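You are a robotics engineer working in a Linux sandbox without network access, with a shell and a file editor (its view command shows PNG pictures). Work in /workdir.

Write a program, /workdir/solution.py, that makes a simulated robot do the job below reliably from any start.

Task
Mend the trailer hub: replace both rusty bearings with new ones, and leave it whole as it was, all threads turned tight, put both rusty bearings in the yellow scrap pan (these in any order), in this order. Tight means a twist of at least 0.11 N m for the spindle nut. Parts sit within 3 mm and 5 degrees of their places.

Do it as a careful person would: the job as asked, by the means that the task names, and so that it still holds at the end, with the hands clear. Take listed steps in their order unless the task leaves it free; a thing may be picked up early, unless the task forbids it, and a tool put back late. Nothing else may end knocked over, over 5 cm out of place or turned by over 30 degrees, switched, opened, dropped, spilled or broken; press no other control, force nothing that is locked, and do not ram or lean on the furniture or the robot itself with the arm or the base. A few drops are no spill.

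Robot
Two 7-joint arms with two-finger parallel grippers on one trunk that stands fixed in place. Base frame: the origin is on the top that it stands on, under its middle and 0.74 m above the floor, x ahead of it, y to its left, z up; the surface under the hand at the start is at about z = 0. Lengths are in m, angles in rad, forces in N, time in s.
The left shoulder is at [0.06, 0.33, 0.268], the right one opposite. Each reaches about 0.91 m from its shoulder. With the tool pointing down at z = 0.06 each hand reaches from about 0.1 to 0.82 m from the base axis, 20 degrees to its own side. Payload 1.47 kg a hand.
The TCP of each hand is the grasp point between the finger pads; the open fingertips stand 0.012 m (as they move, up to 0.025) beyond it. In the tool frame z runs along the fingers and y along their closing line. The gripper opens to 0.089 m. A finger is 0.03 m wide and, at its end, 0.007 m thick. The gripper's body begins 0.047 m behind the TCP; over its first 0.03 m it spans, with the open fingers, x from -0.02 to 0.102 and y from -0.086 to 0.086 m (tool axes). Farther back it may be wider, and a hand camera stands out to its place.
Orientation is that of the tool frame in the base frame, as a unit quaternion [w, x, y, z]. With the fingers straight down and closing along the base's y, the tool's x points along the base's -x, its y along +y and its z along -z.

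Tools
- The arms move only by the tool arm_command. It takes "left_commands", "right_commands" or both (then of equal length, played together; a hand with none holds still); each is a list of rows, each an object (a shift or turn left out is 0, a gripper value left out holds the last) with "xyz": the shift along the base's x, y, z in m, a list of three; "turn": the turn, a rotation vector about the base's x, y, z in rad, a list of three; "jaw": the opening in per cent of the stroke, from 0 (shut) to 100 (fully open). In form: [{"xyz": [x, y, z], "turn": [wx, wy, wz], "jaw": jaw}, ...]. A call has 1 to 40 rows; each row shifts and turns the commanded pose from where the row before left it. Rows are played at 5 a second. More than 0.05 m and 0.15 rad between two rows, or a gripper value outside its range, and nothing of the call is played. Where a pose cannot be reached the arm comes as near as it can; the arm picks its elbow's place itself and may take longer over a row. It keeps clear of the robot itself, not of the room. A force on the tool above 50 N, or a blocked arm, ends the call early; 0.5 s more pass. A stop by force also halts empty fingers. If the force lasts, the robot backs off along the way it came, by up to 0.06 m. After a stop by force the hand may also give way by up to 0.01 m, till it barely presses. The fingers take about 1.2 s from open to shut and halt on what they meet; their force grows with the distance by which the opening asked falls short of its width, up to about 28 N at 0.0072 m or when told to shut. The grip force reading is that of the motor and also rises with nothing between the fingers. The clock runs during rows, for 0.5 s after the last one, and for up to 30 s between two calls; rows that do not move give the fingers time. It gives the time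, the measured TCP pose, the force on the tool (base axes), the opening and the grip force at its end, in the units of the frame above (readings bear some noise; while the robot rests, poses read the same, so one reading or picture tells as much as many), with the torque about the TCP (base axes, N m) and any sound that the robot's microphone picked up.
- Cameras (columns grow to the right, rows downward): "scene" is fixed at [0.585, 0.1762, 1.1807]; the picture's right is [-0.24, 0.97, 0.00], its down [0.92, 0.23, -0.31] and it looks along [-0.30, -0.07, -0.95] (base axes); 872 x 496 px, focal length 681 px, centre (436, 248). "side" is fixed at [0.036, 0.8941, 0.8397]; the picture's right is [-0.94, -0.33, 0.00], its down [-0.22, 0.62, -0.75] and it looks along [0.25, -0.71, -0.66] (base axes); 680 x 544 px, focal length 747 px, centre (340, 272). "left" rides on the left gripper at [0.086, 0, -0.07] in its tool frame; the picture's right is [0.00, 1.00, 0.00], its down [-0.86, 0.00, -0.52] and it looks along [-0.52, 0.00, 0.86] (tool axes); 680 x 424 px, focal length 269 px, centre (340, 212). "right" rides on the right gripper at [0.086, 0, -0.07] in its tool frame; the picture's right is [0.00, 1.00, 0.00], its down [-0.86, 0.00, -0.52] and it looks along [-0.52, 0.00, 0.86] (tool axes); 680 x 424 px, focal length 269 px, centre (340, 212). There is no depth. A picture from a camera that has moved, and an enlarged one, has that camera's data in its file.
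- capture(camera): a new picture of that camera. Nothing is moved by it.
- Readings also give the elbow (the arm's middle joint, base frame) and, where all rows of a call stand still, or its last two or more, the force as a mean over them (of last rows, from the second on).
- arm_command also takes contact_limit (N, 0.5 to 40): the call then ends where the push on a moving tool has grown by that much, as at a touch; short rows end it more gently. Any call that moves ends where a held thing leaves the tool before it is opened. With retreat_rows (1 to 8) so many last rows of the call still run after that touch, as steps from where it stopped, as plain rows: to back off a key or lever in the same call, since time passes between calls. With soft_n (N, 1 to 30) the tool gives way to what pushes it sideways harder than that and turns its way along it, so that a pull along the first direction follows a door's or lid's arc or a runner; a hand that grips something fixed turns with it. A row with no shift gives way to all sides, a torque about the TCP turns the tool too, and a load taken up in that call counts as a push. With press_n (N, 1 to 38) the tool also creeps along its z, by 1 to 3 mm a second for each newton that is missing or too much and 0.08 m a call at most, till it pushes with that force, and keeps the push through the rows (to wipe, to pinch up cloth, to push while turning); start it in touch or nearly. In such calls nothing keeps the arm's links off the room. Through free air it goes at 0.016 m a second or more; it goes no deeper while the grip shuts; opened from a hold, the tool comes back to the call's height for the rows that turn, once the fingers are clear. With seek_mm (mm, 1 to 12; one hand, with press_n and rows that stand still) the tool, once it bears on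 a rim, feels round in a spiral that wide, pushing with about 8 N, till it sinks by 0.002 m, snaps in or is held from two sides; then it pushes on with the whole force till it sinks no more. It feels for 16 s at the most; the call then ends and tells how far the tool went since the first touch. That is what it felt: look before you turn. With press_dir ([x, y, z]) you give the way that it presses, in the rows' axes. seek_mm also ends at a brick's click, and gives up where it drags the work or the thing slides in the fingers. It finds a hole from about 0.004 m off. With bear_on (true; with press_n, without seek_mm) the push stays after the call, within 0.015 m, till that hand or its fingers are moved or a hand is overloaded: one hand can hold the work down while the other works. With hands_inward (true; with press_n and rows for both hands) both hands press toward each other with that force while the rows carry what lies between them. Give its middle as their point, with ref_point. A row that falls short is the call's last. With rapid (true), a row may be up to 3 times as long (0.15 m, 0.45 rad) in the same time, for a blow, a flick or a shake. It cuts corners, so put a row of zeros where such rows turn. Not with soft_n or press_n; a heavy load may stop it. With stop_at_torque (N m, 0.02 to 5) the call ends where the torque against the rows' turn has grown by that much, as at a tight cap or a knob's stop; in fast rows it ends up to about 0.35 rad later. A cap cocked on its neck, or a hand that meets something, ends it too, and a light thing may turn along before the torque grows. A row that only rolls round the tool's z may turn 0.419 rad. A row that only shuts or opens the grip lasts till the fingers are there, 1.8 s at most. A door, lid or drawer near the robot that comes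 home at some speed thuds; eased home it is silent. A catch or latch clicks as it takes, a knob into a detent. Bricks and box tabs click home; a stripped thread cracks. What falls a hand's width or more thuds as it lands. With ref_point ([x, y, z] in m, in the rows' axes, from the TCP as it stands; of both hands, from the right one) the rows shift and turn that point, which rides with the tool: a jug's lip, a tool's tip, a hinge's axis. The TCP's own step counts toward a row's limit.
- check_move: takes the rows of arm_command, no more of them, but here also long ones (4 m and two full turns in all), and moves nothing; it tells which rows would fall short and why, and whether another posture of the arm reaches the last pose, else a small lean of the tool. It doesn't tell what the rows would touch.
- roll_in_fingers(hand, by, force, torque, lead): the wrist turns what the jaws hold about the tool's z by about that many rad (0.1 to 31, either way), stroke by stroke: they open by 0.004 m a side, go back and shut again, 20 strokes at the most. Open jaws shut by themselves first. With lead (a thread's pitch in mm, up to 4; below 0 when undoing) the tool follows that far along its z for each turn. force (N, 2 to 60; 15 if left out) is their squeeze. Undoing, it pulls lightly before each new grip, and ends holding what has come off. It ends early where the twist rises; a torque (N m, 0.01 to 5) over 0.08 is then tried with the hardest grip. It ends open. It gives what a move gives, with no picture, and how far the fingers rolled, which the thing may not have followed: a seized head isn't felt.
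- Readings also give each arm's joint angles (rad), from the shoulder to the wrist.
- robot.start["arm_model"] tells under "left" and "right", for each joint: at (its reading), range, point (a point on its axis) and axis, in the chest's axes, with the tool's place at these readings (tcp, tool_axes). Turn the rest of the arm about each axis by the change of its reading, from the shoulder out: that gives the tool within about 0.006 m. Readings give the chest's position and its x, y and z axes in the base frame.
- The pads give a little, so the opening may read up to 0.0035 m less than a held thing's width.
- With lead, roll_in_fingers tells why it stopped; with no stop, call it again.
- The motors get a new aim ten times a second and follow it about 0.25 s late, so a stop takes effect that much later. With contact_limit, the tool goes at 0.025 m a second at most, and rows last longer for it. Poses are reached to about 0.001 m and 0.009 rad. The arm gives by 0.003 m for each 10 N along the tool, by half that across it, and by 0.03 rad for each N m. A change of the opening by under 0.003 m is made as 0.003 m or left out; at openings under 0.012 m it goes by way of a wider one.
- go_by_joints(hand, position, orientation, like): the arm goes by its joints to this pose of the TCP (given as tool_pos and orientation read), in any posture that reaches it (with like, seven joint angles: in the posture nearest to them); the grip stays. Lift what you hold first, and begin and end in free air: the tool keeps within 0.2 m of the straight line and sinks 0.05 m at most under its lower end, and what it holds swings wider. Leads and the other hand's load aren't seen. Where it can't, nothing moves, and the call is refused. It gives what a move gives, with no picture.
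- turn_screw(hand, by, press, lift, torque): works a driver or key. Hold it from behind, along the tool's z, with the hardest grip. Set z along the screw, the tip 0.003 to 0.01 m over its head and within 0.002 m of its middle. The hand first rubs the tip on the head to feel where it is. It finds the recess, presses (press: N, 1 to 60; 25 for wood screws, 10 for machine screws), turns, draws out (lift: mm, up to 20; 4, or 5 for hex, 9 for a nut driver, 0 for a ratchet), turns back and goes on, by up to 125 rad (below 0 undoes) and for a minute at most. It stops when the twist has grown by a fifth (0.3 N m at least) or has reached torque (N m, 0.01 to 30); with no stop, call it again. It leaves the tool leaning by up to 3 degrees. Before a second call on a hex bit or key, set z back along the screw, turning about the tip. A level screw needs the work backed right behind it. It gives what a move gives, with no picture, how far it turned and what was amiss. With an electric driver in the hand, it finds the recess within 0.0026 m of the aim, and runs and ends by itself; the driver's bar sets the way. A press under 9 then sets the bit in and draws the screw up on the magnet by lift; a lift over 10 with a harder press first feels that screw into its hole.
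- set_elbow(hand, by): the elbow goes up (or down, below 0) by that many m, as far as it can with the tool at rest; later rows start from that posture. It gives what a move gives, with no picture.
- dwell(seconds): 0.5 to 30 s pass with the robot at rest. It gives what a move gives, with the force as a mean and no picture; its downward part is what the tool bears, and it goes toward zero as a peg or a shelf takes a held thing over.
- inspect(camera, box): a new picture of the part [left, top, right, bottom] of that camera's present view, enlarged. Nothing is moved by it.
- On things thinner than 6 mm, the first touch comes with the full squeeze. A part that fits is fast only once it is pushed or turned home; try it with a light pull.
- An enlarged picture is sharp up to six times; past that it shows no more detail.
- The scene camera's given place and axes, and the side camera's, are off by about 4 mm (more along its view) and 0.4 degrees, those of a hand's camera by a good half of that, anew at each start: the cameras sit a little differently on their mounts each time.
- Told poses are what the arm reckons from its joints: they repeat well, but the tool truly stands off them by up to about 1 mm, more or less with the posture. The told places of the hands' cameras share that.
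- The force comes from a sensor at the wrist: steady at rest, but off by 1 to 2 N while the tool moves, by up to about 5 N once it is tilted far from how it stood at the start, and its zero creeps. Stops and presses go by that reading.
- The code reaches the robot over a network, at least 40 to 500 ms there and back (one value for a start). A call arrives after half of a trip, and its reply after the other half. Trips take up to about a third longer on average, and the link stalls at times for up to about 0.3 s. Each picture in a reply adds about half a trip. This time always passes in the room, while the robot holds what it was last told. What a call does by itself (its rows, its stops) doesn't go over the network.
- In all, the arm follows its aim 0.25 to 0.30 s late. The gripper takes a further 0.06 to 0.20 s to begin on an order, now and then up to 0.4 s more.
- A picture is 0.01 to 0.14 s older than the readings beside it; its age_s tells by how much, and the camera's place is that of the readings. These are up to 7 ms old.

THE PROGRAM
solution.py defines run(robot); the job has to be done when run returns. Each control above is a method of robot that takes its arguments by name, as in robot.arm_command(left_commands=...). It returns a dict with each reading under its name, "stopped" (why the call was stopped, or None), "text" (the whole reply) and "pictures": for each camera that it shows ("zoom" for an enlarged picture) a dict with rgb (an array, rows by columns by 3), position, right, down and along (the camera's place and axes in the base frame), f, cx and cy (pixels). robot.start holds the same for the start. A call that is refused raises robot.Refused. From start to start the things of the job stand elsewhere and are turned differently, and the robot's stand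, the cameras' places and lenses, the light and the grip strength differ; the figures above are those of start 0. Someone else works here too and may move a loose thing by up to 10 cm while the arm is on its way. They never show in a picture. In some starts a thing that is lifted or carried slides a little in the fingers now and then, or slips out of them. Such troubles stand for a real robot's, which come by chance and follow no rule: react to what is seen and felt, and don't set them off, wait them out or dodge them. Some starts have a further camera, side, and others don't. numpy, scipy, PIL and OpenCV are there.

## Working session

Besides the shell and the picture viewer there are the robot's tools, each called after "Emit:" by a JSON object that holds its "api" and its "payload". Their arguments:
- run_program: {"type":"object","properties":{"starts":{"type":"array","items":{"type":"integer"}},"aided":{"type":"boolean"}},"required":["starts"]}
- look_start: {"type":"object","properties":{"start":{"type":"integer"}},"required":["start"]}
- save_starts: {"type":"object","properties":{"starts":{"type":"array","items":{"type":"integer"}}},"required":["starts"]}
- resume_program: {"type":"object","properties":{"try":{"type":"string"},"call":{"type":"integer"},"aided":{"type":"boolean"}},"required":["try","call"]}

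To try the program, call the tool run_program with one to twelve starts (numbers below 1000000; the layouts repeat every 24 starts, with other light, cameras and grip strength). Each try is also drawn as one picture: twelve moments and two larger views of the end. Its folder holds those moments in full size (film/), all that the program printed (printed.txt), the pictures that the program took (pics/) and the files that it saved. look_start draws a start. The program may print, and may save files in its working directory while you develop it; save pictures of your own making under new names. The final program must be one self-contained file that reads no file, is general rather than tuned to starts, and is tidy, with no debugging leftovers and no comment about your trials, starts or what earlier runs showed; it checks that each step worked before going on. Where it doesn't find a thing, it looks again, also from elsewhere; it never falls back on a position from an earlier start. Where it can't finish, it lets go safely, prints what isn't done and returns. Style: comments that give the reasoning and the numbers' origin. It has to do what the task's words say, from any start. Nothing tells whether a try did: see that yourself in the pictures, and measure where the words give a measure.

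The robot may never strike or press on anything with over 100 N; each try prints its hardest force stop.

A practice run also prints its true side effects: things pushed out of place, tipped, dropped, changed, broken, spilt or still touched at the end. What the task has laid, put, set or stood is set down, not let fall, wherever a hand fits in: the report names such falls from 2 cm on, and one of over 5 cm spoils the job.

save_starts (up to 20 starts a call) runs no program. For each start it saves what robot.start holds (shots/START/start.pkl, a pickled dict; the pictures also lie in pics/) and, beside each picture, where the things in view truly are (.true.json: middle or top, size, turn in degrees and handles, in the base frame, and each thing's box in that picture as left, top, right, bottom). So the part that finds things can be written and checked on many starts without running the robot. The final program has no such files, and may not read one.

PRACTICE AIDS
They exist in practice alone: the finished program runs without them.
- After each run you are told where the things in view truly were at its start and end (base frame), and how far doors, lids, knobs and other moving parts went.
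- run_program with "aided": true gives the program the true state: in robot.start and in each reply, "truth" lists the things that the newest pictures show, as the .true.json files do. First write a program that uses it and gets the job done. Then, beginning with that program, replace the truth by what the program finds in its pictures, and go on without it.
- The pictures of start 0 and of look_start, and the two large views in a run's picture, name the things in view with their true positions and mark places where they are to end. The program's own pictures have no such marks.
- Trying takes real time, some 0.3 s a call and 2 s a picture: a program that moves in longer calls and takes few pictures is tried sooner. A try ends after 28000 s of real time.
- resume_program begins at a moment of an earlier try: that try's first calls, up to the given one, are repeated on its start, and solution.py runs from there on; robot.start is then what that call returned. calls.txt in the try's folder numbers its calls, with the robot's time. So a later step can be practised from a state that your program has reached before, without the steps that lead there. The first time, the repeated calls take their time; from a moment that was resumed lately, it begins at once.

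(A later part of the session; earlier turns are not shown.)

```bash
cd /workdir/dev; cat p3*.py p4*.py p5*.py
```

```text
# ---------------------------------------------------------------- the parts
# Sections in mm, measured in enlarged pictures of the parts; a loose part's origin is its middle.

def ring(half, marks=()):
    """A ring with two like faces, from the upper half of its section."""
    return Turned([(r, -z) for r, z in half[::-1]] + half, [(r, side * z) for r, z in marks for side in (-1, 1)])


BEARING = ring([(20.5, 8), (19.5, 9), (13.5, 9), (12.85, 8.1)], marks=[(15.4, 9), (16.4, 9)])
SPACER = ring([(16, 17), (13.5, 17), (12.85, 16.1)])
WASHER = ring([(18, 3), (10.8, 3), (10.3, 2.1)])
NUT = Nut(30, 15, 20)
CAP = Turned([(26.2, -25), (29.35, -25), (29.35, 19.5), (27.85, 23), (0, 25), (0, 15), (26.2, 15)])
HUB = Hub([(20.85, -27), (29.35, -27), (29.35, -23), (56, -23), (56, -15), (29.35, -15), (29.35, 19), (26, 19),
           (26, 26), (25, 27), (21.8, 27), (20.85, 25.8), (20.85, 19), (16.7, 19), (16.7, -15), (20.85, -15)],
          stud=[(0, -15), (5, -15), (5, 2), (4, 3), (0, 3)], pitch_radius=45)
SPINDLE = Turned([(0, 25), (33.7, 25), (33.7, 31), (16, 31), (16, 67), (12.5, 67), (12.5, 132.5), (10, 137),
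                  (10, 152.5), (8, 155), (0, 155)])

# The larger things have their origin on the table.
PLATE = Slab((-60, -80, 15), (60, 80, 25))
PLANK = Slab((-110, -340, 0), (110, 340, 15))
MAT = Slab((-100, -138, 15), (100, 130, 17))    # on the plank, with the stand beyond its +y edge
BOARD = Group([(PLANK, Pose()), (MAT, Pose())])
PAN_FLOOR = Slab((-50, -70, 0), (50, 70, 4))
PAN = Group([(PAN_FLOOR, Pose())]
            + [(wall, level_pose((0, 0, 0), yaw)) for yaw in (0, np.pi)
               for wall in (Slab((51, -75, 0), (55, 75, 28)), Slab((-55, 71, 0), (55, 75, 28)))])
# An A3 sheet on a prop that leans it back at 60 degrees.
LEAFLET = Group([(Slab((0, -210, -2), (297, 210, 0)), Pose([-0.06, 0, 0.008], turn([0, -np.pi / 3, 0])))])


# ---------------------------------------------------------------- one arm

class Trouble(Exception):
    """A step failed in a way that a new look and another try may mend."""


class Slipped(Trouble):
    """The part has left the fingers."""


class Stuck(Exception):
    """There is nothing left to try."""


STILL = [{"xyz": [0, 0, 0]}]


def heading(tool):
    """The yaw, as tool_axes takes it, of a tool that may lean."""
    x = swing(tool.axis, -UP) @ tool.R[:, 0]
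    return float(np.arctan2(-x[1], -x[0]))


def rows_through(poses, step, turn_step=0.14):
    """Rows for arm_command that lead through the poses, none longer than the steps."""
    rows = []
    for a, b in zip(poses, poses[1:]):
        shift, by = b.p - a.p, turn_of(b.R @ a.R.T)
        n = int(max(np.linalg.norm(shift) / step, np.linalg.norm(by) / turn_step)) + 1
        rows += [{"xyz": (shift / n).tolist(), "turn": (by / n).tolist()}] * n
    return rows


def roll_rows(angle, step, rise=0.0):
    """Rows that turn the tool about the vertical, and lift it evenly meanwhile."""
    n = int(abs(angle) / step) + 1
    return [{"xyz": [0, 0, rise / n], "turn": [0, 0, angle / n]}] * n


class Arm:
    STROKE = 0.089
    GIVE = np.array([0.15, 0.15, 0.3]) * MM   # per newton, across and along the upright tool, from the robot's data
    EYE = np.array([0.086, 0, -0.07])         # the camera's place in the tool frame

    def __init__(self, robot, name):
        self.robot, self.name = robot, name
        self.foot = np.add(robot.start["arm_model"][name]["point"][0], robot.start["chest position"])[:2]
        self.side = np.sign(self.foot[1])
        self.read(robot.start)
        self.mount = Mount(2.5 * MM, 0.005)
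        self.first_view = self.look()
        self.held = None    # the part in the fingers
        self.hold = None    # its pose in the tool's frame
        self.zero = self.force    # the force when the hand was last known to touch nothing

    def read(self, reply):
        w, x, y, z = reply[self.name + "_orientation"]
        self.pose = Pose(reply[self.name + "_tool_pos"], Rotation.from_quat([x, y, z, w]).as_matrix())
        self.force = np.array(reply[self.name + "_wrist_force"])
        self.torque = np.array(reply[self.name + "_torque"])
        self.width = reply[self.name + "_grip_width"]
        self.joints = reply[self.name + "_joint angles"]

    @property
    def load(self):
        """Where the held part is."""
        return self.pose @ self.hold

    def cloud(self):
        """Points over the hand and what it holds, in the tool's frame."""
        carried = [self.hold.to_world(thinned(self.held.shape.surface, 3000))] if self.held else []
        return np.vstack([hand_points(self.width)] + carried)

    def play(self, rows, **options):
        """Play rows, and tell whether a force or torque stopped them."""
        for first in range(0, len(rows), 40):
            reply = self.robot.arm_command(**{self.name + "_commands": rows[first:first + 40]}, **options)
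            self.read(reply)
            trace(self, reply, rows[first:first + 40], options)  #DBG
            if self.held and ("left the tool" in reply["text"] or self.width < 0.7 * self.held.width):
                raise Slipped(f"the {self.held.name} left the fingers")
            if reply["stopped"]:
                return True
            if "out of reach" in reply["text"]:
                raise Trouble(f"the {self.name} hand fell short of its place")
        return False

    def set_jaws(self, width):
        self.play([{"jaw": float(np.clip(100 * width / self.STROKE, 0, 100))}])

    def rest(self):
        """Stand still for the mean of a few force readings."""
        self.play(STILL * 3)
        return self.force

    def shift(self, by, step=10 * MM, **options):
        return self.play(rows_through([self.pose, self.pose.moved(by)], step), **options)

    def probe(self, depth):
        """The force after a short step down, or up if below 0. It is read at rest, where it is true to 0.2 N."""
        self.play([{"xyz": [0, 0, -depth]}] + STILL * 3)
        return self.force

    def ease(self, zero, axes=(1, 1, 1)):
        """Give way to what pushes the tool, until the force is within 1 N of zero along the axes."""
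        for _ in range(4):
            push = (self.force - zero) * axes
            if np.linalg.norm(push) < 1:
                return
            self.play([{"xyz": (push * self.GIVE).tolist()}] + STILL * 3)

    def settle(self, goal):
        """Take up what a move in free air has left between the tool and its goal.

        Every move overshoots by some 0.3 mm, so a small remainder is only halved.
        """
        for _ in range(3):
            miss, by = goal.p - self.pose.p, turn_of(goal.R @ self.pose.R.T)
            if np.linalg.norm(miss) < 0.5 * MM and np.linalg.norm(by) < 0.012:
                return
            share = 0.5 if np.linalg.norm(miss) < 1.2 * MM else 0.9
            rows = rows_through([self.pose, self.pose.moved(share * miss, share * by)], 10 * MM)
            if self.play(rows, contact_limit=10):
                break
        if np.linalg.norm(goal.p - self.pose.p) > 2 * MM or np.linalg.norm(goal.R - self.pose.R) > 0.04:
            raise Trouble(f"the {self.name} hand does not get to its place")

    def sink(self, floor, zero):
        """Go down until the tool bears on something with 4 N, or to the height floor; tell whether it bears.

        While the tool moves its force is off by up to 2 N, so a stop counts only once a probe at rest confirms it.
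        A push from the side is a chamfer leading the way, and is followed.
        """
        for _ in range(10):
            if not self.shift(min(floor - self.pose.p[2], 0) * UP, 2 * MM, contact_limit=4):
                if self.rest()[2] - zero[2] < 1:
                    return False
            for _ in range(4):
                push = self.probe(1 * MM) - zero
                if np.linalg.norm(push[:2]) > 1.5:
                    self.ease(zero, (1, 1, 0))
                    push = self.force - zero
                if push[2] > 4:
                    return True
                if push[2] < 1:
                    break
        return True

    def bearing_of(self, tool):
        """The direction from the arm's foot to its wrist, 0.2 m behind the TCP."""
        x, y = (tool.p - 0.2 * tool.axis)[:2] - self.foot
        return np.arctan2(y, x)

    def winding(self, tool):
        """About what the last joint reads: 0 with the camera facing away from the arm's foot, its stops near pi."""
        return wrap(heading(tool) - self.bearing_of(tool) - np.pi)

    def unwound(self, point):
        """The yaw at which the last joint is in the middle of its range, with the tool upright over a point."""
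        return self.bearing_of(Pose(point, tool_axes(0))) + np.pi

    @property
    def contorted(self):
        """Whether the joints have wandered from the plain posture, by a wrist turned over or a twisted upper arm."""
        return abs(wrap(self.side * self.joints[6] - self.winding(self.pose))) > 1.2 or abs(self.joints[2]) > 1.3

    def go_by_joints(self, goal):
        """Go to a pose in the plain posture: upper arm upright, forearm level, hand down."""
        like = [-self.side * self.bearing_of(goal), 0, 0, 1.6, 0, 1.6, self.side * self.winding(goal)]
        x, y, z, w = Rotation.from_matrix(goal.R).as_quat().tolist()
        self.read(self.robot.go_by_joints(hand=self.name, position=goal.p.tolist(), orientation=[w, x, y, z],
                                          like=[float(angle) for angle in like]))
        log("  JOINTS", self.name, self.pose.p, np.array(self.joints))  #DBG

    def strain(self, tool):
        """How awkward a pose is, from 0: by the tool's lean, the last joint's turn, and a wrist too near or far."""
        reach = np.linalg.norm((tool.p - 0.2 * tool.axis)[:2] - self.foot)
        winding = abs(self.winding(tool))
        return (np.pi - tool.tilt + 0.1 * winding ** 2 + 20 * max(winding - 2.4, 0)
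                + 30 * max(0.22 - reach, 0) + 15 * max(reach - 0.55, 0))

    def path(self, goal):
        """Poses along a line that stays off the arm's own foot, rolling the way that keeps the wrist off its stops."""
        start = self.pose
        wound = self.side * self.joints[6] + wrap(self.winding(start) - self.side * self.joints[6])
        roll = self.winding(goal) - wound + wrap(self.bearing_of(goal) - self.bearing_of(start))
        nearest = min(0.2, *[np.linalg.norm(end.p[:2] - self.foot) for end in (start, goal)])
        count = int(max(np.linalg.norm(goal.p - start.p) / 0.02, abs(roll) / 0.12,
                        np.linalg.norm(goal.axis - start.axis) / 0.1)) + 2
        poses = []
        for t in np.linspace(0, 1, count):
            p = start.p + t * (goal.p - start.p)
            p[:2] = self.foot + unit(p[:2] - self.foot) * max(np.linalg.norm(p[:2] - self.foot), nearest)
            axis = unit(start.axis + t * (goal.axis - start.axis))
            poses.append(Pose(p, swing(-UP, axis) @ tool_axes(heading(start) + t * roll)))
        return poses

    def can_follow(self, poses):
        """Ask the robot whether it reaches a way through the poses, thinned out to what one call takes."""
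        rows = rows_through([self.pose, *thinned(np.array(poses), 39)], np.inf, np.inf)
        text = self.robot.check_move(**{self.name + "_commands": rows})["text"]
        if "fall short" in text: log("   check", self.name, poses[-1].p, round(heading(poses[-1]), 2), round(np.pi - poses[-1].tilt, 2), text[:260])  #DBG
        return "fall short" not in text

    def look(self, point=None, size=np.inf):
        """A picture from the hand's camera, enlarged to show so many metres around a point."""
        if point is None:
            picture = self.robot.capture(camera=self.name)["pictures"][self.name]
        else:
            point = self.first_view.tool.to_world(self.pose.to_local(point))
            picture = self.robot.inspect(camera=self.name, box=self.first_view.box_around(point, size))["pictures"]["zoom"]
        return View(picture, self.mount, self.pose, self.width)


# ---------------------------------------------------------------- searching

def find_fixture(views, shape, paint, painted, reach, yaws):
    """Find a thing that stands flat on the table by its colour, then by its outline; None if it does not show.

    painted: points of it, in its own frame, that have the colour. reach: how far their middle may be from a patch's.
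    """
    painted = thinned(painted, 200)
    middle, step = painted.mean(axis=0), reach / 12
    shifts = square_grid(reach, step)
    best, best_score = None, 0.25
    for view in views:
        for patch in view.patches(paint, middle[2], np.prod(np.ptp(painted[:, :2], axis=0)) / 6):
            tries = []
            for yaw in yaws:
                pose = level_pose(patch - turn(yaw * UP) @ middle, yaw)
                scores = scan(view, shape, pose, shifts, 0.7 * step)
                tries.append((scores.max(), pose.moved(shifts[np.argmax(scores)])))
            for _, pose in sorted(tries, key=lambda t: -t[0])[:2]:
                pose = fit([view], shape, pose, [step, step, 0, 0, 0, yaws[1] - yaws[0]], windows=(step / MM, 3, 1.5))
                score = match([view], shape, pose, slack=1.5 * MM) * view.share_of(paint, pose.to_world(painted))
                if score > best_score and on_table(pose.p):
                    best, best_score = pose, score
    return best


class Relief:
    """The height of whatever stands on the table, in cells of 2 mm."""

    CELL, CORNER, SIZE = 2 * MM, np.array([-0.3, -1.0]), np.array([650, 1000])

    def __init__(self, bodies, margin=0.0):
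        self.heights = np.zeros(self.SIZE, np.float32)
        for shape, pose in bodies:
            points = pose.to_world(shape.surface)
            np.maximum.at(self.heights, self.cells(points), points[:, 2].astype(np.float32))
        size = 2 * int(round(margin / self.CELL)) + 1
        self.heights = cv2.dilate(self.heights, cv2.getStructuringElement(cv2.MORPH_ELLIPSE, (size, size)))

    def cells(self, points):
        return tuple(np.clip(((points[:, :2] - self.CORNER) / self.CELL).astype(int), 0, self.SIZE - 1).T)

    def under(self, points):
        return self.heights[self.cells(points)]

    def room(self, points):
        """How far the points are, in the level, from anything that stands."""
        return self.CELL * cv2.distanceTransform(np.uint8(self.heights == 0), cv2.DIST_L2, 5)[self.cells(points)]

    def gap(self, points):
        """How far the points could sink before the first of them touches."""
        return float((points[:, 2] - self.under(points)).min())


def attitudes(part):
    """The ways in which a part may have come to lie: flat, on an edge or on its side, and upside down if that shows."""
    tilts = (0, 0.4, 0.8, 1.2, np.pi / 2) + (() if part.reversible else (2.2, np.pi))
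    for tilt in tilts:
        headings = np.arange(0, 2 * np.pi, np.pi / 6) if 0 < tilt < np.pi else [0.0]
        spins = np.arange(0, part.period, np.pi / 12 if len(headings) == 1 else np.pi / 6) if part.period else [0.0]
        for heading_, spin in itertools.product(headings, spins):
            yield turn(heading_ * UP) @ turn([0, tilt, 0]) @ turn(spin * UP)


def sightings(view, part, middle, ground, others):
    """Where a picture of the table around a point may show a part, as (score, pose), the best first."""
    spots = middle * [1, 1, 0] + square_grid(0.18, 2.5 * MM)
    spots[:, 2] = ground.under(spots)
    spots = spots[view.shows(spots) & on_table(spots)]
    if not len(spots):
        return []
    # Most of the table is bare, so only the spots with most edges around them are tried.
    spots = spots[np.argsort(-view.cornered(spots + part.shape.top * UP, part.shape.radius, others))[:1500]]
    tries = []
    for tile in np.unique(np.floor(spots[:, :2] / 0.12), axis=0):
        near = spots[np.all(np.floor(spots[:, :2] / 0.12) == tile, axis=1)]
        for R in attitudes(part):
            pose = Pose(near.mean(axis=0) - (part.shape.surface @ R[2]).min() * UP, R)
            scores = scan(view, part.shape, pose, near - near.mean(axis=0), 1.2 * MM)
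            tries.append((scores.max(), pose.moved(near[np.argmax(scores)] - near.mean(axis=0))))
    found = []
    for _, pose in sorted(tries, key=lambda t: -t[0]):
        if len(found) < 8 and sum(np.linalg.norm(pose.p - other.p) < 0.02 for _, other in found) < 3:
            pose = fit([view], part.shape, pose, part.spread(3 * MM, 1 * MM, 0.2 if pose.tilt else 0.02),
                       windows=(2, 1.2, 0.7), axes=pose.R)
            found.append((match([view], part.shape, pose, slack=0.5 * MM), pose))
    return sorted(found, key=lambda t: -t[0])


def closest_match(views, part, point, others):
    """The pose within 20 mm of a point in which a part best matches some close views, as (score, pose)."""
    shifts = np.vstack([square_grid(0.02, 2.5 * MM) + z * UP for z in np.arange(-6, 7) * 2.5 * MM])
    tries = []
    for R in attitudes(part):
        scores = sum(scan(view, part.shape, Pose(point, R), shifts, 1.5 * MM) for view in views)
        tries.append((scores.max(), Pose(point + shifts[np.argmax(scores)], R)))
    found = []
    for _, pose in sorted(tries, key=lambda t: -t[0])[:6]:
        for windows in ((3, 2, 1.2), (0.8, 0.4, 0.2)):
            pose = fit(views, part.shape, pose, part.spread(3 * MM, 3 * MM, 0.2), others, windows, pose.R)
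        found.append((match(views, part.shape, pose, others, 0.4 * MM), pose))
    return max(found, key=lambda t: t[0])


def seating(view, part, stand, others):
    """How a part best matches on the spindle, by its height in its lead-in and its turn, as (score, pose)."""
    heights = np.arange(0, part.lead_in + 0.1 * MM, 0.5 * MM)[:, None] * UP
    tries = []
    for spin in np.linspace(-0.5, 0.5, 31) * part.period if part.period else [0.0]:
        pose = level_pose(stand.p + part.seat * UP, part.pose.yaw + spin)
        scores = scan(view, part.shape, pose.moved(heights[-1]), heights - heights[-1], 0.5 * MM, others)
        tries.append((scores.max(), pose.moved(heights[np.argmax(scores)])))
    return max(tries, key=lambda t: t[0])
```

```bash
cd /workdir/dev; cat p6*.py p7*.py
```

```text
# ---------------------------------------------------------------- what stands where

class Part:
    """A piece of the hub.

    width: across its gripped faces. seat: the height of its middle on the spindle. lead_in: how far above
    its seat it first bears, when it is put on. All in mm.
    grip: how the fingers hold it on the spindle, as grip_pose takes it.
    period: the turn about its axis after which it looks the same, 0 if it is round.
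    """

    def __init__(self, name, shape, width, seat, grip, lead_in=0, period=0.0, reversible=True):
        self.name, self.shape, self.grip, self.period, self.reversible = name, shape, grip, period, reversible
        self.width, self.seat, self.lead_in = width * MM, seat * MM, lead_in * MM
        self.opening = self.width + 15 * MM
        self.pose = None

    @property
    def body(self):
        return self.shape, self.pose

    def spread(self, across, up, tilt):
        """How far a pose may be off, along and about the part's own axes, as fit takes it."""
        return [across, across, up, tilt, tilt, 0.1 if self.period else 0]

    def right_way_up(self, pose):
        return pose @ Pose(R=turn([np.pi, 0, 0])) if self.reversible and pose.axis[2] < 0 else pose

    def grip_pose(self, pose, yaw, lean, along, back):
        """The tool around the part, whose middle is along mm beside that of the pads and back mm behind their tips."""
        R = tool_axes(yaw, lean)
        return Pose(pose.p - R @ [along * MM, 0, tip_reach(self.width) - back * MM], R)

    def uprighting(self, hold):
        """The tool's lean that stands the held part up as far as the wrist allows, and the tilt that is left."""
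        lean = np.arctan2(hold.axis[0], -hold.axis[2])
        lean = 0.2 + wrap(lean - 0.2, np.pi if self.reversible else 2 * np.pi)
        return np.clip(lean, -0.4, 0.8), abs(lean - np.clip(lean, -0.4, 0.8))

    def grip_yaws(self, pose):
        """The tool's yaws at which the pads lie against the part's sides."""
        if pose.tilt > 0.1:
            return np.arctan2(pose.axis[1], pose.axis[0]) + np.array([0, np.pi])
        return pose.yaw + np.arange(0, 2 * np.pi - 0.01, self.period or np.pi / 12)


def hub_parts(kind):
    """The hub's parts from the lowest up, with "rusty" or "new" bearings.

    The fingertips stop 1.5 mm or more above what the part sits on. The spindle stands too high over the inner
    bearing for the palm, so that one is held with the corners of the pads and the hand leant aside by 45 degrees.
    """
    return [Part(f"{kind} inner bearing", BEARING, 41, 76, (0.78, -8, 3)),
            Part("spacer", SPACER, 32, 102, (0, 0, 3)),
            Part("hub body", HUB, 58.7, 100, (0, 0, 2), period=np.pi / 2, reversible=False),
            Part(f"{kind} outer bearing", BEARING, 41, 128, (0, 0, -1.5)),
            Part("washer", WASHER, 36, 140, (0, 0, 1.3)),
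            Part("spindle nut", NUT, 30, 151, (0, 0, 5), lead_in=8, period=np.pi / 3),
            Part("dust cap", CAP, 58.7, 144, (0, 0, 10), lead_in=3, reversible=False)]


class Bench:
    """What the robot knows of the table."""

    def __init__(self):
        self.fixtures = {}    # the poses of PLATE, BOARD, PAN and LEAFLET; the spindle stands on the plate's middle
        self.stack = []       # the parts on the spindle, from the lowest up
        self.loose = []       # the parts that lie around; any other is in a hand, or has to be looked for
        self.blocked = []     # places where a hand has met something unknown

    @property
    def stand(self):
        return Pose(self.fixtures[PLATE].p * [1, 1, 0])

    def move_stand(self, point):
        for pose in [self.fixtures[PLATE]] + [part.pose for part in self.stack]:
            pose.p[:2] = point[:2]

    def move_pan(self, pose):
        for part in filter(self.in_pan, self.loose):
            part.pose = pose @ self.fixtures[PAN].inverse() @ part.pose
        self.fixtures[PAN] = pose

    def assembly(self):
        return Group([(SPINDLE, Pose())] + [(part.shape, self.stand.inverse() @ part.pose) for part in self.stack])

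    def bodies(self, *without):
        """All (shape, pose) bodies, but for the parts and fixtures named."""
        spindle = [(SPINDLE, self.stand)] if PLATE in self.fixtures and SPINDLE not in without else []
        return (spindle + [(shape, pose) for shape, pose in self.fixtures.items() if shape not in without]
                + [part.body for part in self.stack + self.loose if part not in without])

    def relief(self, margin, *without):
        """The relief with a margin around everything, and 15 mm more around the leaflet, seen from afar only."""
        relief = Relief(self.bodies(LEAFLET, *without), margin)
        if LEAFLET in self.fixtures:
            leaflet = Relief([(LEAFLET, self.fixtures[LEAFLET])], margin + 15 * MM)
            relief.heights = np.maximum(relief.heights, leaflet.heights)
        return relief

    def ground(self):
        return Relief([(shape, pose) for shape, pose in self.fixtures.items() if shape is not LEAFLET])

    def forget(self, part):
        for parts in (self.stack, self.loose):
            if part in parts:
                parts.remove(part)

    def parking_places(self, part, reserved=()):
        """Places on the board where a part stands level with room for the fingers, as (cost, point).

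        reserved: circles (point, radius) to keep free.
        """
        footing = part.shape.profile[part.shape.profile[:, 1] == part.shape.foot, 0].max() + 6 * MM
        local = square_grid(0.34, 0.02)
        on_mat = MAT.covers(local, -footing)
        level = on_mat | PLANK.covers(local, -footing - 8 * MM) & ~MAT.covers(local, footing)
        local[:, 2] = np.where(on_mat, MAT.high[2], PLANK.high[2])
        points = self.fixtures[BOARD].to_world(local[level])
        room = Relief(self.bodies(part, BOARD)).room(points)
        for point, radius in [*reserved, *[(point, 0.06) for point in self.blocked]]:
            room = np.minimum(room, np.linalg.norm((points - point)[:, :2], axis=1) - radius)
        # An open finger takes 20 mm beside the part; the rest is to spare.
        return [(100 * max(0.03 - r, 0), p) for r, p in zip(room - part.shape.radius, points) if r > 0.012]

    def pan_places(self):
        """Two places side by side in the pan, as (cost, point), less any that is taken."""
        points = self.fixtures[PAN].to_world([(0, y, PAN_FLOOR.high[2]) for y in (-0.03, 0.03)])
        return [(0, p) for p in points if all(np.linalg.norm(p - part.pose.p) > 0.047 for part in self.loose)]

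    def in_pan(self, part):
        return part in self.loose and PAN_FLOOR.covers(self.fixtures[PAN].to_local(part.pose.p))


# ---------------------------------------------------------------- moving about and looking

class Surveyor:
    """Moves the arms, one at a time, and keeps the bench up to date by looking."""

    def __init__(self, robot):
        self.robot, self.bench = robot, Bench()
        self.arms = [Arm(robot, "left"), Arm(robot, "right")]
        self.scene = View(robot.start["pictures"]["scene"], Mount(4 * MM, 0.007))
        self.fitter = None    # the arm that works on the hub

    def route(self, arm, goal):
        """Poses to a goal: straight up, in one hump over whatever is in the way, and straight down.

        Any loose part may have been moved, so the hump clears the tallest of them everywhere.
        """
        relief, cloud, poses = self.bench.relief(15 * MM), arm.cloud(), arm.path(goal)
        tallest = max([0.04] + [part.pose.p[2] + part.shape.top for part in self.bench.loose])
        relief.heights = np.maximum(relief.heights, tallest)
        clearance = (20 if arm.held else 30) * MM
        least = [pose.p[2] + max(clearance - relief.gap(pose.to_world(cloud)), 0) for pose in poses]
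        least = maximum_filter1d(least, 3)
        heights = np.minimum(np.maximum.accumulate(least), np.maximum.accumulate(least[::-1])[::-1])
        return [pose.raised(z - pose.p[2]) for pose, z in zip(poses, heights)] + [goal]

    def travel(self, arm, goal):
        """Follow the route, halting at its corners, which the lagging arm would cut, and feeling the way down."""
        poses = self.route(arm, goal)
        rows = rows_through([arm.pose, poses[0]], 15 * MM) + STILL + rows_through(poses[:-1], 25 * MM) + STILL
        if arm.play(rows) or poses[-2].p[2] > goal.p[2] + 1 * MM and arm.shift(goal.p - arm.pose.p, contact_limit=8):
            self.bench.blocked.append(arm.pose.p)
            raise Trouble(f"the {arm.name} hand met something on its way")

    def park(self, *arms):
        """Take arms out to their sides, clear of the work and of the fixed camera's view, in their plain posture."""
        for arm in arms:
            goal = Pose([0.42, 0.6 * arm.side, 0.4], tool_axes(np.pi))
            if np.linalg.norm(arm.pose.p - goal.p) < 0.02 and not arm.contorted:
                continue
            if not arm.contorted and arm.can_follow(self.route(arm, goal)):
                self.travel(arm, goal)
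            else:
                # By its joints the tool may sink by 0.05 m, so it starts that far above the leaflet's 0.27 m.
                with contextlib.suppress(Trouble):
                    arm.shift(max(0.38 - arm.pose.p[2], 0) * UP, 15 * MM)
                if arm.pose.p[2] < 0.34:
                    self.travel(arm, Pose([0.38, 0.3 * arm.side, 0.38], arm.pose.R))
                arm.go_by_joints(goal)

    def make_ready(self, arm):
        """Park the other arm, and straighten this one if it is empty."""
        self.park(*[other for other in self.arms if other is not arm])
        if arm.contorted and not arm.held:
            self.park(arm)

    def go(self, arm, goal):
        self.make_ready(arm)
        self.travel(arm, goal)

    def nearest_arm(self, point):
        return min(self.arms, key=lambda arm: np.linalg.norm(point[:2] - arm.foot))

    def choose(self, arms, options, fits=lambda tool: True):
        """The (arm, tool) that costs least, among options (cost, tool) that fit and are in reach; None if none is."""
        ranked = []
        for arm in arms:
            # Changing arms takes a while, so one that is parked has to be clearly the better one.
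            parked = abs(arm.pose.p[1]) > 0.55 and arm.pose.p[2] > 0.35
            costed = sorted(((cost + arm.strain(tool) + 0.5 * parked, tool) for cost, tool in options),
                            key=lambda option: option[0])
            fitting = list(itertools.islice((option for option in costed if fits(option[1])), 30))
            # Neighbours in the ranking are much alike, so after the best few only every fourth is tried.
            ranked += [(fitting[0][0], arm, fitting[:3] + fitting[5::4])] if fitting else []
        for _, arm, fitting in sorted(ranked, key=lambda entry: entry[0]):
            self.make_ready(arm)
            for cost, tool in fitting:
                if arm.can_follow(self.route(arm, tool)):
                    log("  CHOSE", arm.name, tool.p, "yaw", round(heading(tool), 2), "tilt", round(np.pi - tool.tilt, 2), "cost", round(cost, 2))  #DBG
                    return arm, tool
        return None

    def look_at(self, point, size, arms, distance=0.08, besides=None):
        """Bring a hand's camera to a point and take a picture, as (arm, view); besides is a view to differ from."""
        relief, cloud, bodies = self.bench.relief(15 * MM), hand_points(Arm.STROKE), self.bench.bodies()
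        options = []
        for yaw, lean in itertools.product(np.arange(12) * np.pi / 6, (0, 0.4, -0.3)):
            tool = Pose(point - distance * tool_axes(yaw, lean)[:, 2], tool_axes(yaw, lean))
            lift = max(30 * MM - relief.gap(tool.to_world(cloud)), 0)
            eye = tool.raised(lift).to_world(Arm.EYE)
            hidden = not unhidden(point[None] + 12 * MM * UP, eye, bodies)[0]
            if besides is None or unit(eye - point) @ unit(besides.camera().p - point) < np.cos(0.65):
                options.append((20 * lift + 3 * hidden, tool.raised(lift)))
        choice = self.choose(arms, options)
        if choice is None:
            raise Trouble("no hand gets a view of a place")
        self.go(*choice)
        return choice[0], choice[0].look(point, size)

    def overviews(self):
        """Sets of wide pictures of the table, each set from other places."""
        for x, y, z in ((0.40, 0.22, 0.42), (0.34, 0.08, 0.45), (0.46, 0.36, 0.45)):
            views = []
            for arm in self.arms:
                self.go(arm, Pose([x, y * arm.side, z], tool_axes(np.pi, 0.25)))
                views.append(arm.look())
            yield views
            self.park(*self.arms)
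            yield [View(self.robot.capture(camera="scene")["pictures"]["scene"], self.scene.mount)]

    def find_fixtures(self, *wanted):
        """Find fixtures anywhere on the table, to some 7 mm. Only the leaflet may be missing."""
        capped = Group([(PLATE, Pose()), (SPINDLE, Pose()), (HUB, Pose(0.1 * UP)), (CAP, Pose(0.144 * UP))])
        signs = {PLATE: (capped, RED, ring_edge(0.02, 0.169)[:, :3], 0.03, np.arange(0, np.pi, 0.17)),
                 PAN: (PAN, YELLOW, PAN_FLOOR.surface, 0.03, np.arange(0, np.pi, 0.17)),
                 BOARD: (BOARD, DARK, MAT.surface, 0.06, np.arange(0, np.pi, 0.035)),
                 LEAFLET: (LEAFLET, PALE, LEAFLET.surface, 0.12, np.arange(-1, 1, 0.07))}
        missing = list(wanted)
        for views in self.overviews():
            for fixture in list(missing):
                pose = find_fixture(views, *signs[fixture])
                if pose is not None:
                    log("FIXTURE", [k for k, v in globals().items() if v is fixture][0], pose.p, round(pose.yaw, 3))  #DBG
                    if fixture is PAN and PAN in self.bench.fixtures:
                        self.bench.move_pan(pose)
                    self.bench.fixtures[fixture] = pose
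                    missing.remove(fixture)
            if not missing:
                return
        if missing != [LEAFLET]:
            raise Trouble("the stand, the board or the pan is not to be seen")

    def calibrate(self, arm, shape, pose, point, size):
        """Find how a hand's camera truly sits, and with it a shape's pose, by looking at the shape from three sides."""
        views = []
        for yaw in arm.unwound(point) + np.array([-1.5, 0, 1.5]):
            tool = Pose(point + 0.08 * UP, tool_axes(yaw))
            self.go(arm, tool.raised(max(30 * MM - self.bench.relief(15 * MM).gap(tool.to_world(arm.cloud())), 0)))
            views.append(arm.look(point, size))
        pose = best_shift(views, shape, pose, 20 * MM, slack=2.5 * MM)
        before = arm.mount.error, arm.mount.covariance
        pose = fit(views, shape, pose, [5 * MM, 5 * MM, 0.3 * MM, 0.002, 0.002, 0.1],
                   windows=(4, 2.5, 1.5, 0.8, 0.4, 0.2), calibrate=True)
        log("CALIBRATED", arm.name, pose.p * 1000, round(pose.yaw, 3), arm.mount.error * 1000, match(views, shape, pose, slack=0.5 * MM))  #DBG
        if match(views, shape, pose, slack=0.5 * MM) < 0.2:
            arm.mount.error, arm.mount.covariance = before
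            raise Trouble(f"the {arm.name} camera does not show what the wide pictures showed")
        return pose

    def survey(self, parts):
        """Find the stand, the board, the pan and the leaflet, and calibrate both hands' cameras."""
        bench = self.bench
        self.park(*self.arms)
        self.find_fixtures(PLATE, BOARD, PAN, LEAFLET)
        if bench.fixtures[BOARD].to_local(bench.stand.p)[1] < 0:
            bench.fixtures[BOARD] = bench.fixtures[BOARD].moved(by=np.pi * UP)
        for part in parts:
            part.pose = level_pose(bench.stand.p + part.seat * UP, bench.fixtures[PLATE].yaw)
        bench.stack = list(parts)
        self.fitter = self.nearest_arm(bench.stand.p)
        for arm in sorted(self.arms, key=lambda arm: arm is self.fitter):
            if arm is self.fitter:
                pose = self.calibrate(arm, bench.assembly(), bench.stand, bench.stand.p + 0.135 * UP, 0.11)
                bench.move_stand(pose.p)
            else:
                board = bench.fixtures[BOARD]
                pose = self.calibrate(arm, BOARD, board, board.to_world([0, MAT.low[1], MAT.high[2]]), np.inf)
                bench.fixtures[BOARD] = level_pose(pose.p * [1, 1, 0], pose.yaw)

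    def locate_stand(self):
        """Look at the stand from above, with the hand turned as it will be for the work there."""
        bench, arm = self.bench, self.fitter
        top = max([SPINDLE.top] + [part.pose.p[2] + part.shape.top for part in bench.stack])
        self.go(arm, Pose(bench.stand.p + (top + 0.045) * UP, tool_axes(arm.unwound(bench.stand.p))))
        view = arm.look(bench.stand.p + 0.125 * UP, 0.1)
        self.measure_stand(view)
        return view

    def measure_stand(self, view):
        """Measure where the spindle is, as the stand slides under some 5 N, and how the parts sit on it."""
        bench = self.bench
        bench.move_stand(best_shift([view], bench.assembly(), bench.stand, 10 * MM).p)
        for _ in range(2):
            pose = fit([view], bench.assembly(), bench.stand, [2 * MM, 2 * MM, 0.3 * MM, 0.003, 0.003, 0])
            bench.move_stand(pose.to_world(0.14 * UP))
            for part in bench.stack:
                if part.period or part.lead_in:
                    score, pose = seating(view, part, bench.stand, bench.bodies(part))
                    part.pose = pose if score > 0.2 else part.pose
        log("STAND", bench.stand.p[:2] * 1000, round(match([view], bench.assembly(), bench.stand), 2), [(p.name, round(p.pose.p[2] * 1000, 1), round(p.pose.yaw, 2), round(match([view], *p.body, bench.bodies(p), 0.5 * MM), 2)) for p in bench.stack[-1:]])  #DBG
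        if match([view], bench.assembly(), bench.stand) < 0.15:
            raise Trouble("the spindle does not look as it should")

    def sees_pan(self, arm):
        """Look whether the pan is within 15 mm of where it was, and if so measure its pose."""
        pan = self.bench.fixtures[PAN]
        view = self.look_at(pan.p, 0.22, [arm], distance=0.14)[1]
        others = [(arm.held.shape, arm.load)] if arm.held else []
        pose = best_shift([view], PAN, pan, 15 * MM, others, 1.5 * MM)
        pose = fit([view], PAN, pose, [3 * MM, 3 * MM, 0, 0, 0, 0.1], others, windows=(3, 1.5, 0.8))
        log("PAN", pose.p * 1000, round(pose.yaw, 3), match([view], PAN, pose, others, 1 * MM))  #DBG
        if match([view], PAN, pose, others, 1 * MM) < 0.3:
            return False
        self.bench.move_pan(pose)
        return True

    def scene_view(self, point, size):
        self.park(*self.arms)
        reply = self.robot.inspect(camera="scene", box=self.scene.box_around(point, size))
        return View(reply["pictures"]["zoom"], self.scene.mount)

    def review(self):
        """Check by the fixed camera, which is off by up to 15 mm, that no loose part has been moved."""
        bench, moved = self.bench, []
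        for part in bench.loose:
            view = self.scene_view(part.pose.p, 0.2)
            pose = best_shift([view], part.shape, part.pose, 20 * MM, slack=1 * MM)
            log("REVIEW", part.name, (pose.p - part.pose.p) * 1000, round(match([view], part.shape, pose, slack=0.8 * MM), 2))  #DBG
            if match([view], part.shape, pose, slack=0.8 * MM) < 0.3:
                moved.append(part)
        for part in moved:
            bench.forget(part)
            self.search(part)
        bench.blocked.clear()

    def confirm(self, arm, part):
        """Look from where the hand is whether a loose part lies where it should, and correct its pose."""
        view, others = arm.look(part.pose.p, 2 * part.shape.radius + 0.03), self.bench.bodies(part)
        pose = best_shift([view], part.shape, part.pose, 10 * MM, others)
        pose = fit([view], part.shape, pose, [2 * MM, 2 * MM, 0.3 * MM, 0, 0, 0.1 if part.period else 0], others)
        score = match([view], part.shape, pose, others, 0.5 * MM)
        log("CONFIRM", part.name, pose.p * 1000, (pose.p - part.pose.p) * 1000, round(score, 2))  #DBG
        if score < 0.3:
            self.bench.forget(part)
            raise Trouble(f"the {part.name} is not where it was")
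        part.pose = pose

    def examine(self, part, point):
        """Look at a place from two sides, and tell whether a part lies there; if so it is known from then on."""
        bench, size = self.bench, 2 * part.shape.radius + 0.06
        arm, first = self.look_at(point, size, self.arms)
        views = [first, self.look_at(point, size, [arm], besides=first)[1]]
        score, pose = closest_match(views, part, point, bench.bodies())
        pose = part.right_way_up(pose)
        rust = np.mean([view.share_of(RED, pose.to_world(ring_edge(17 * MM, 9 * MM)[:, :3])) for view in views])
        log("EXAMINED", part.name, point * 1000, pose.p * 1000, "tilt", round(pose.tilt, 3), "score", round(score, 2), "rust", round(rust, 2))  #DBG
        if score < 0.35 or any(np.linalg.norm(pose.p - other.pose.p) < 0.02 for other in bench.loose):
            return False
        if part.shape is BEARING and (rust > 0.3) != part.name.startswith("rusty"):
            return False
        # The lowest step on the table, the mat's edge, tilts a part by 0.05 rad; less than that is the fit's noise.
        part.pose = level_pose(pose.p, pose.yaw) if pose.tilt < 0.04 else pose
        bench.loose.append(part)
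        return True

    def search(self, part):
        """Look for a part all over the table, from where it was last: by the fixed camera, then by the hands'."""
        bench = self.bench
        last = (part.pose or bench.fixtures[BOARD]).p * [1, 1, 0]
        tiles = [tile for tile in last + square_grid(1.2, 0.24) if box_distance(tile[:2], *TABLE) < 0.1]
        tiles.sort(key=lambda tile: np.linalg.norm(tile - last))
        tried = []
        for by_hand, tile in itertools.product((False, True), tiles):
            tile = np.r_[np.clip(tile[:2], TABLE[0] + 0.12, TABLE[1] - 0.12), 0.02]
            try:
                if by_hand:
                    view = self.look_at(tile, 0.32, self.arms, distance=0.25)[1]
                else:
                    view = self.scene_view(tile, 0.32)
                for score, pose in sightings(view, part, tile, bench.ground(), bench.bodies(BOARD, PLATE, PAN)):
                    if score > 0.25: log("  SIGHTING", part.name, by_hand, pose.p * 1000, round(pose.tilt, 2), round(score, 2))  #DBG
                    known = tried + [other.pose.p for other in bench.loose]
                    if score > (0.25 if by_hand else 0.45) and all(np.linalg.norm(pose.p - p) > 0.02 for p in known):
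                        tried.append(pose.p)
                        if self.examine(part, pose.p):
                            return
            except Trouble:
                continue    # a tile out of the hands' reach
        raise Stuck(f"the {part.name} is not to be found")
```

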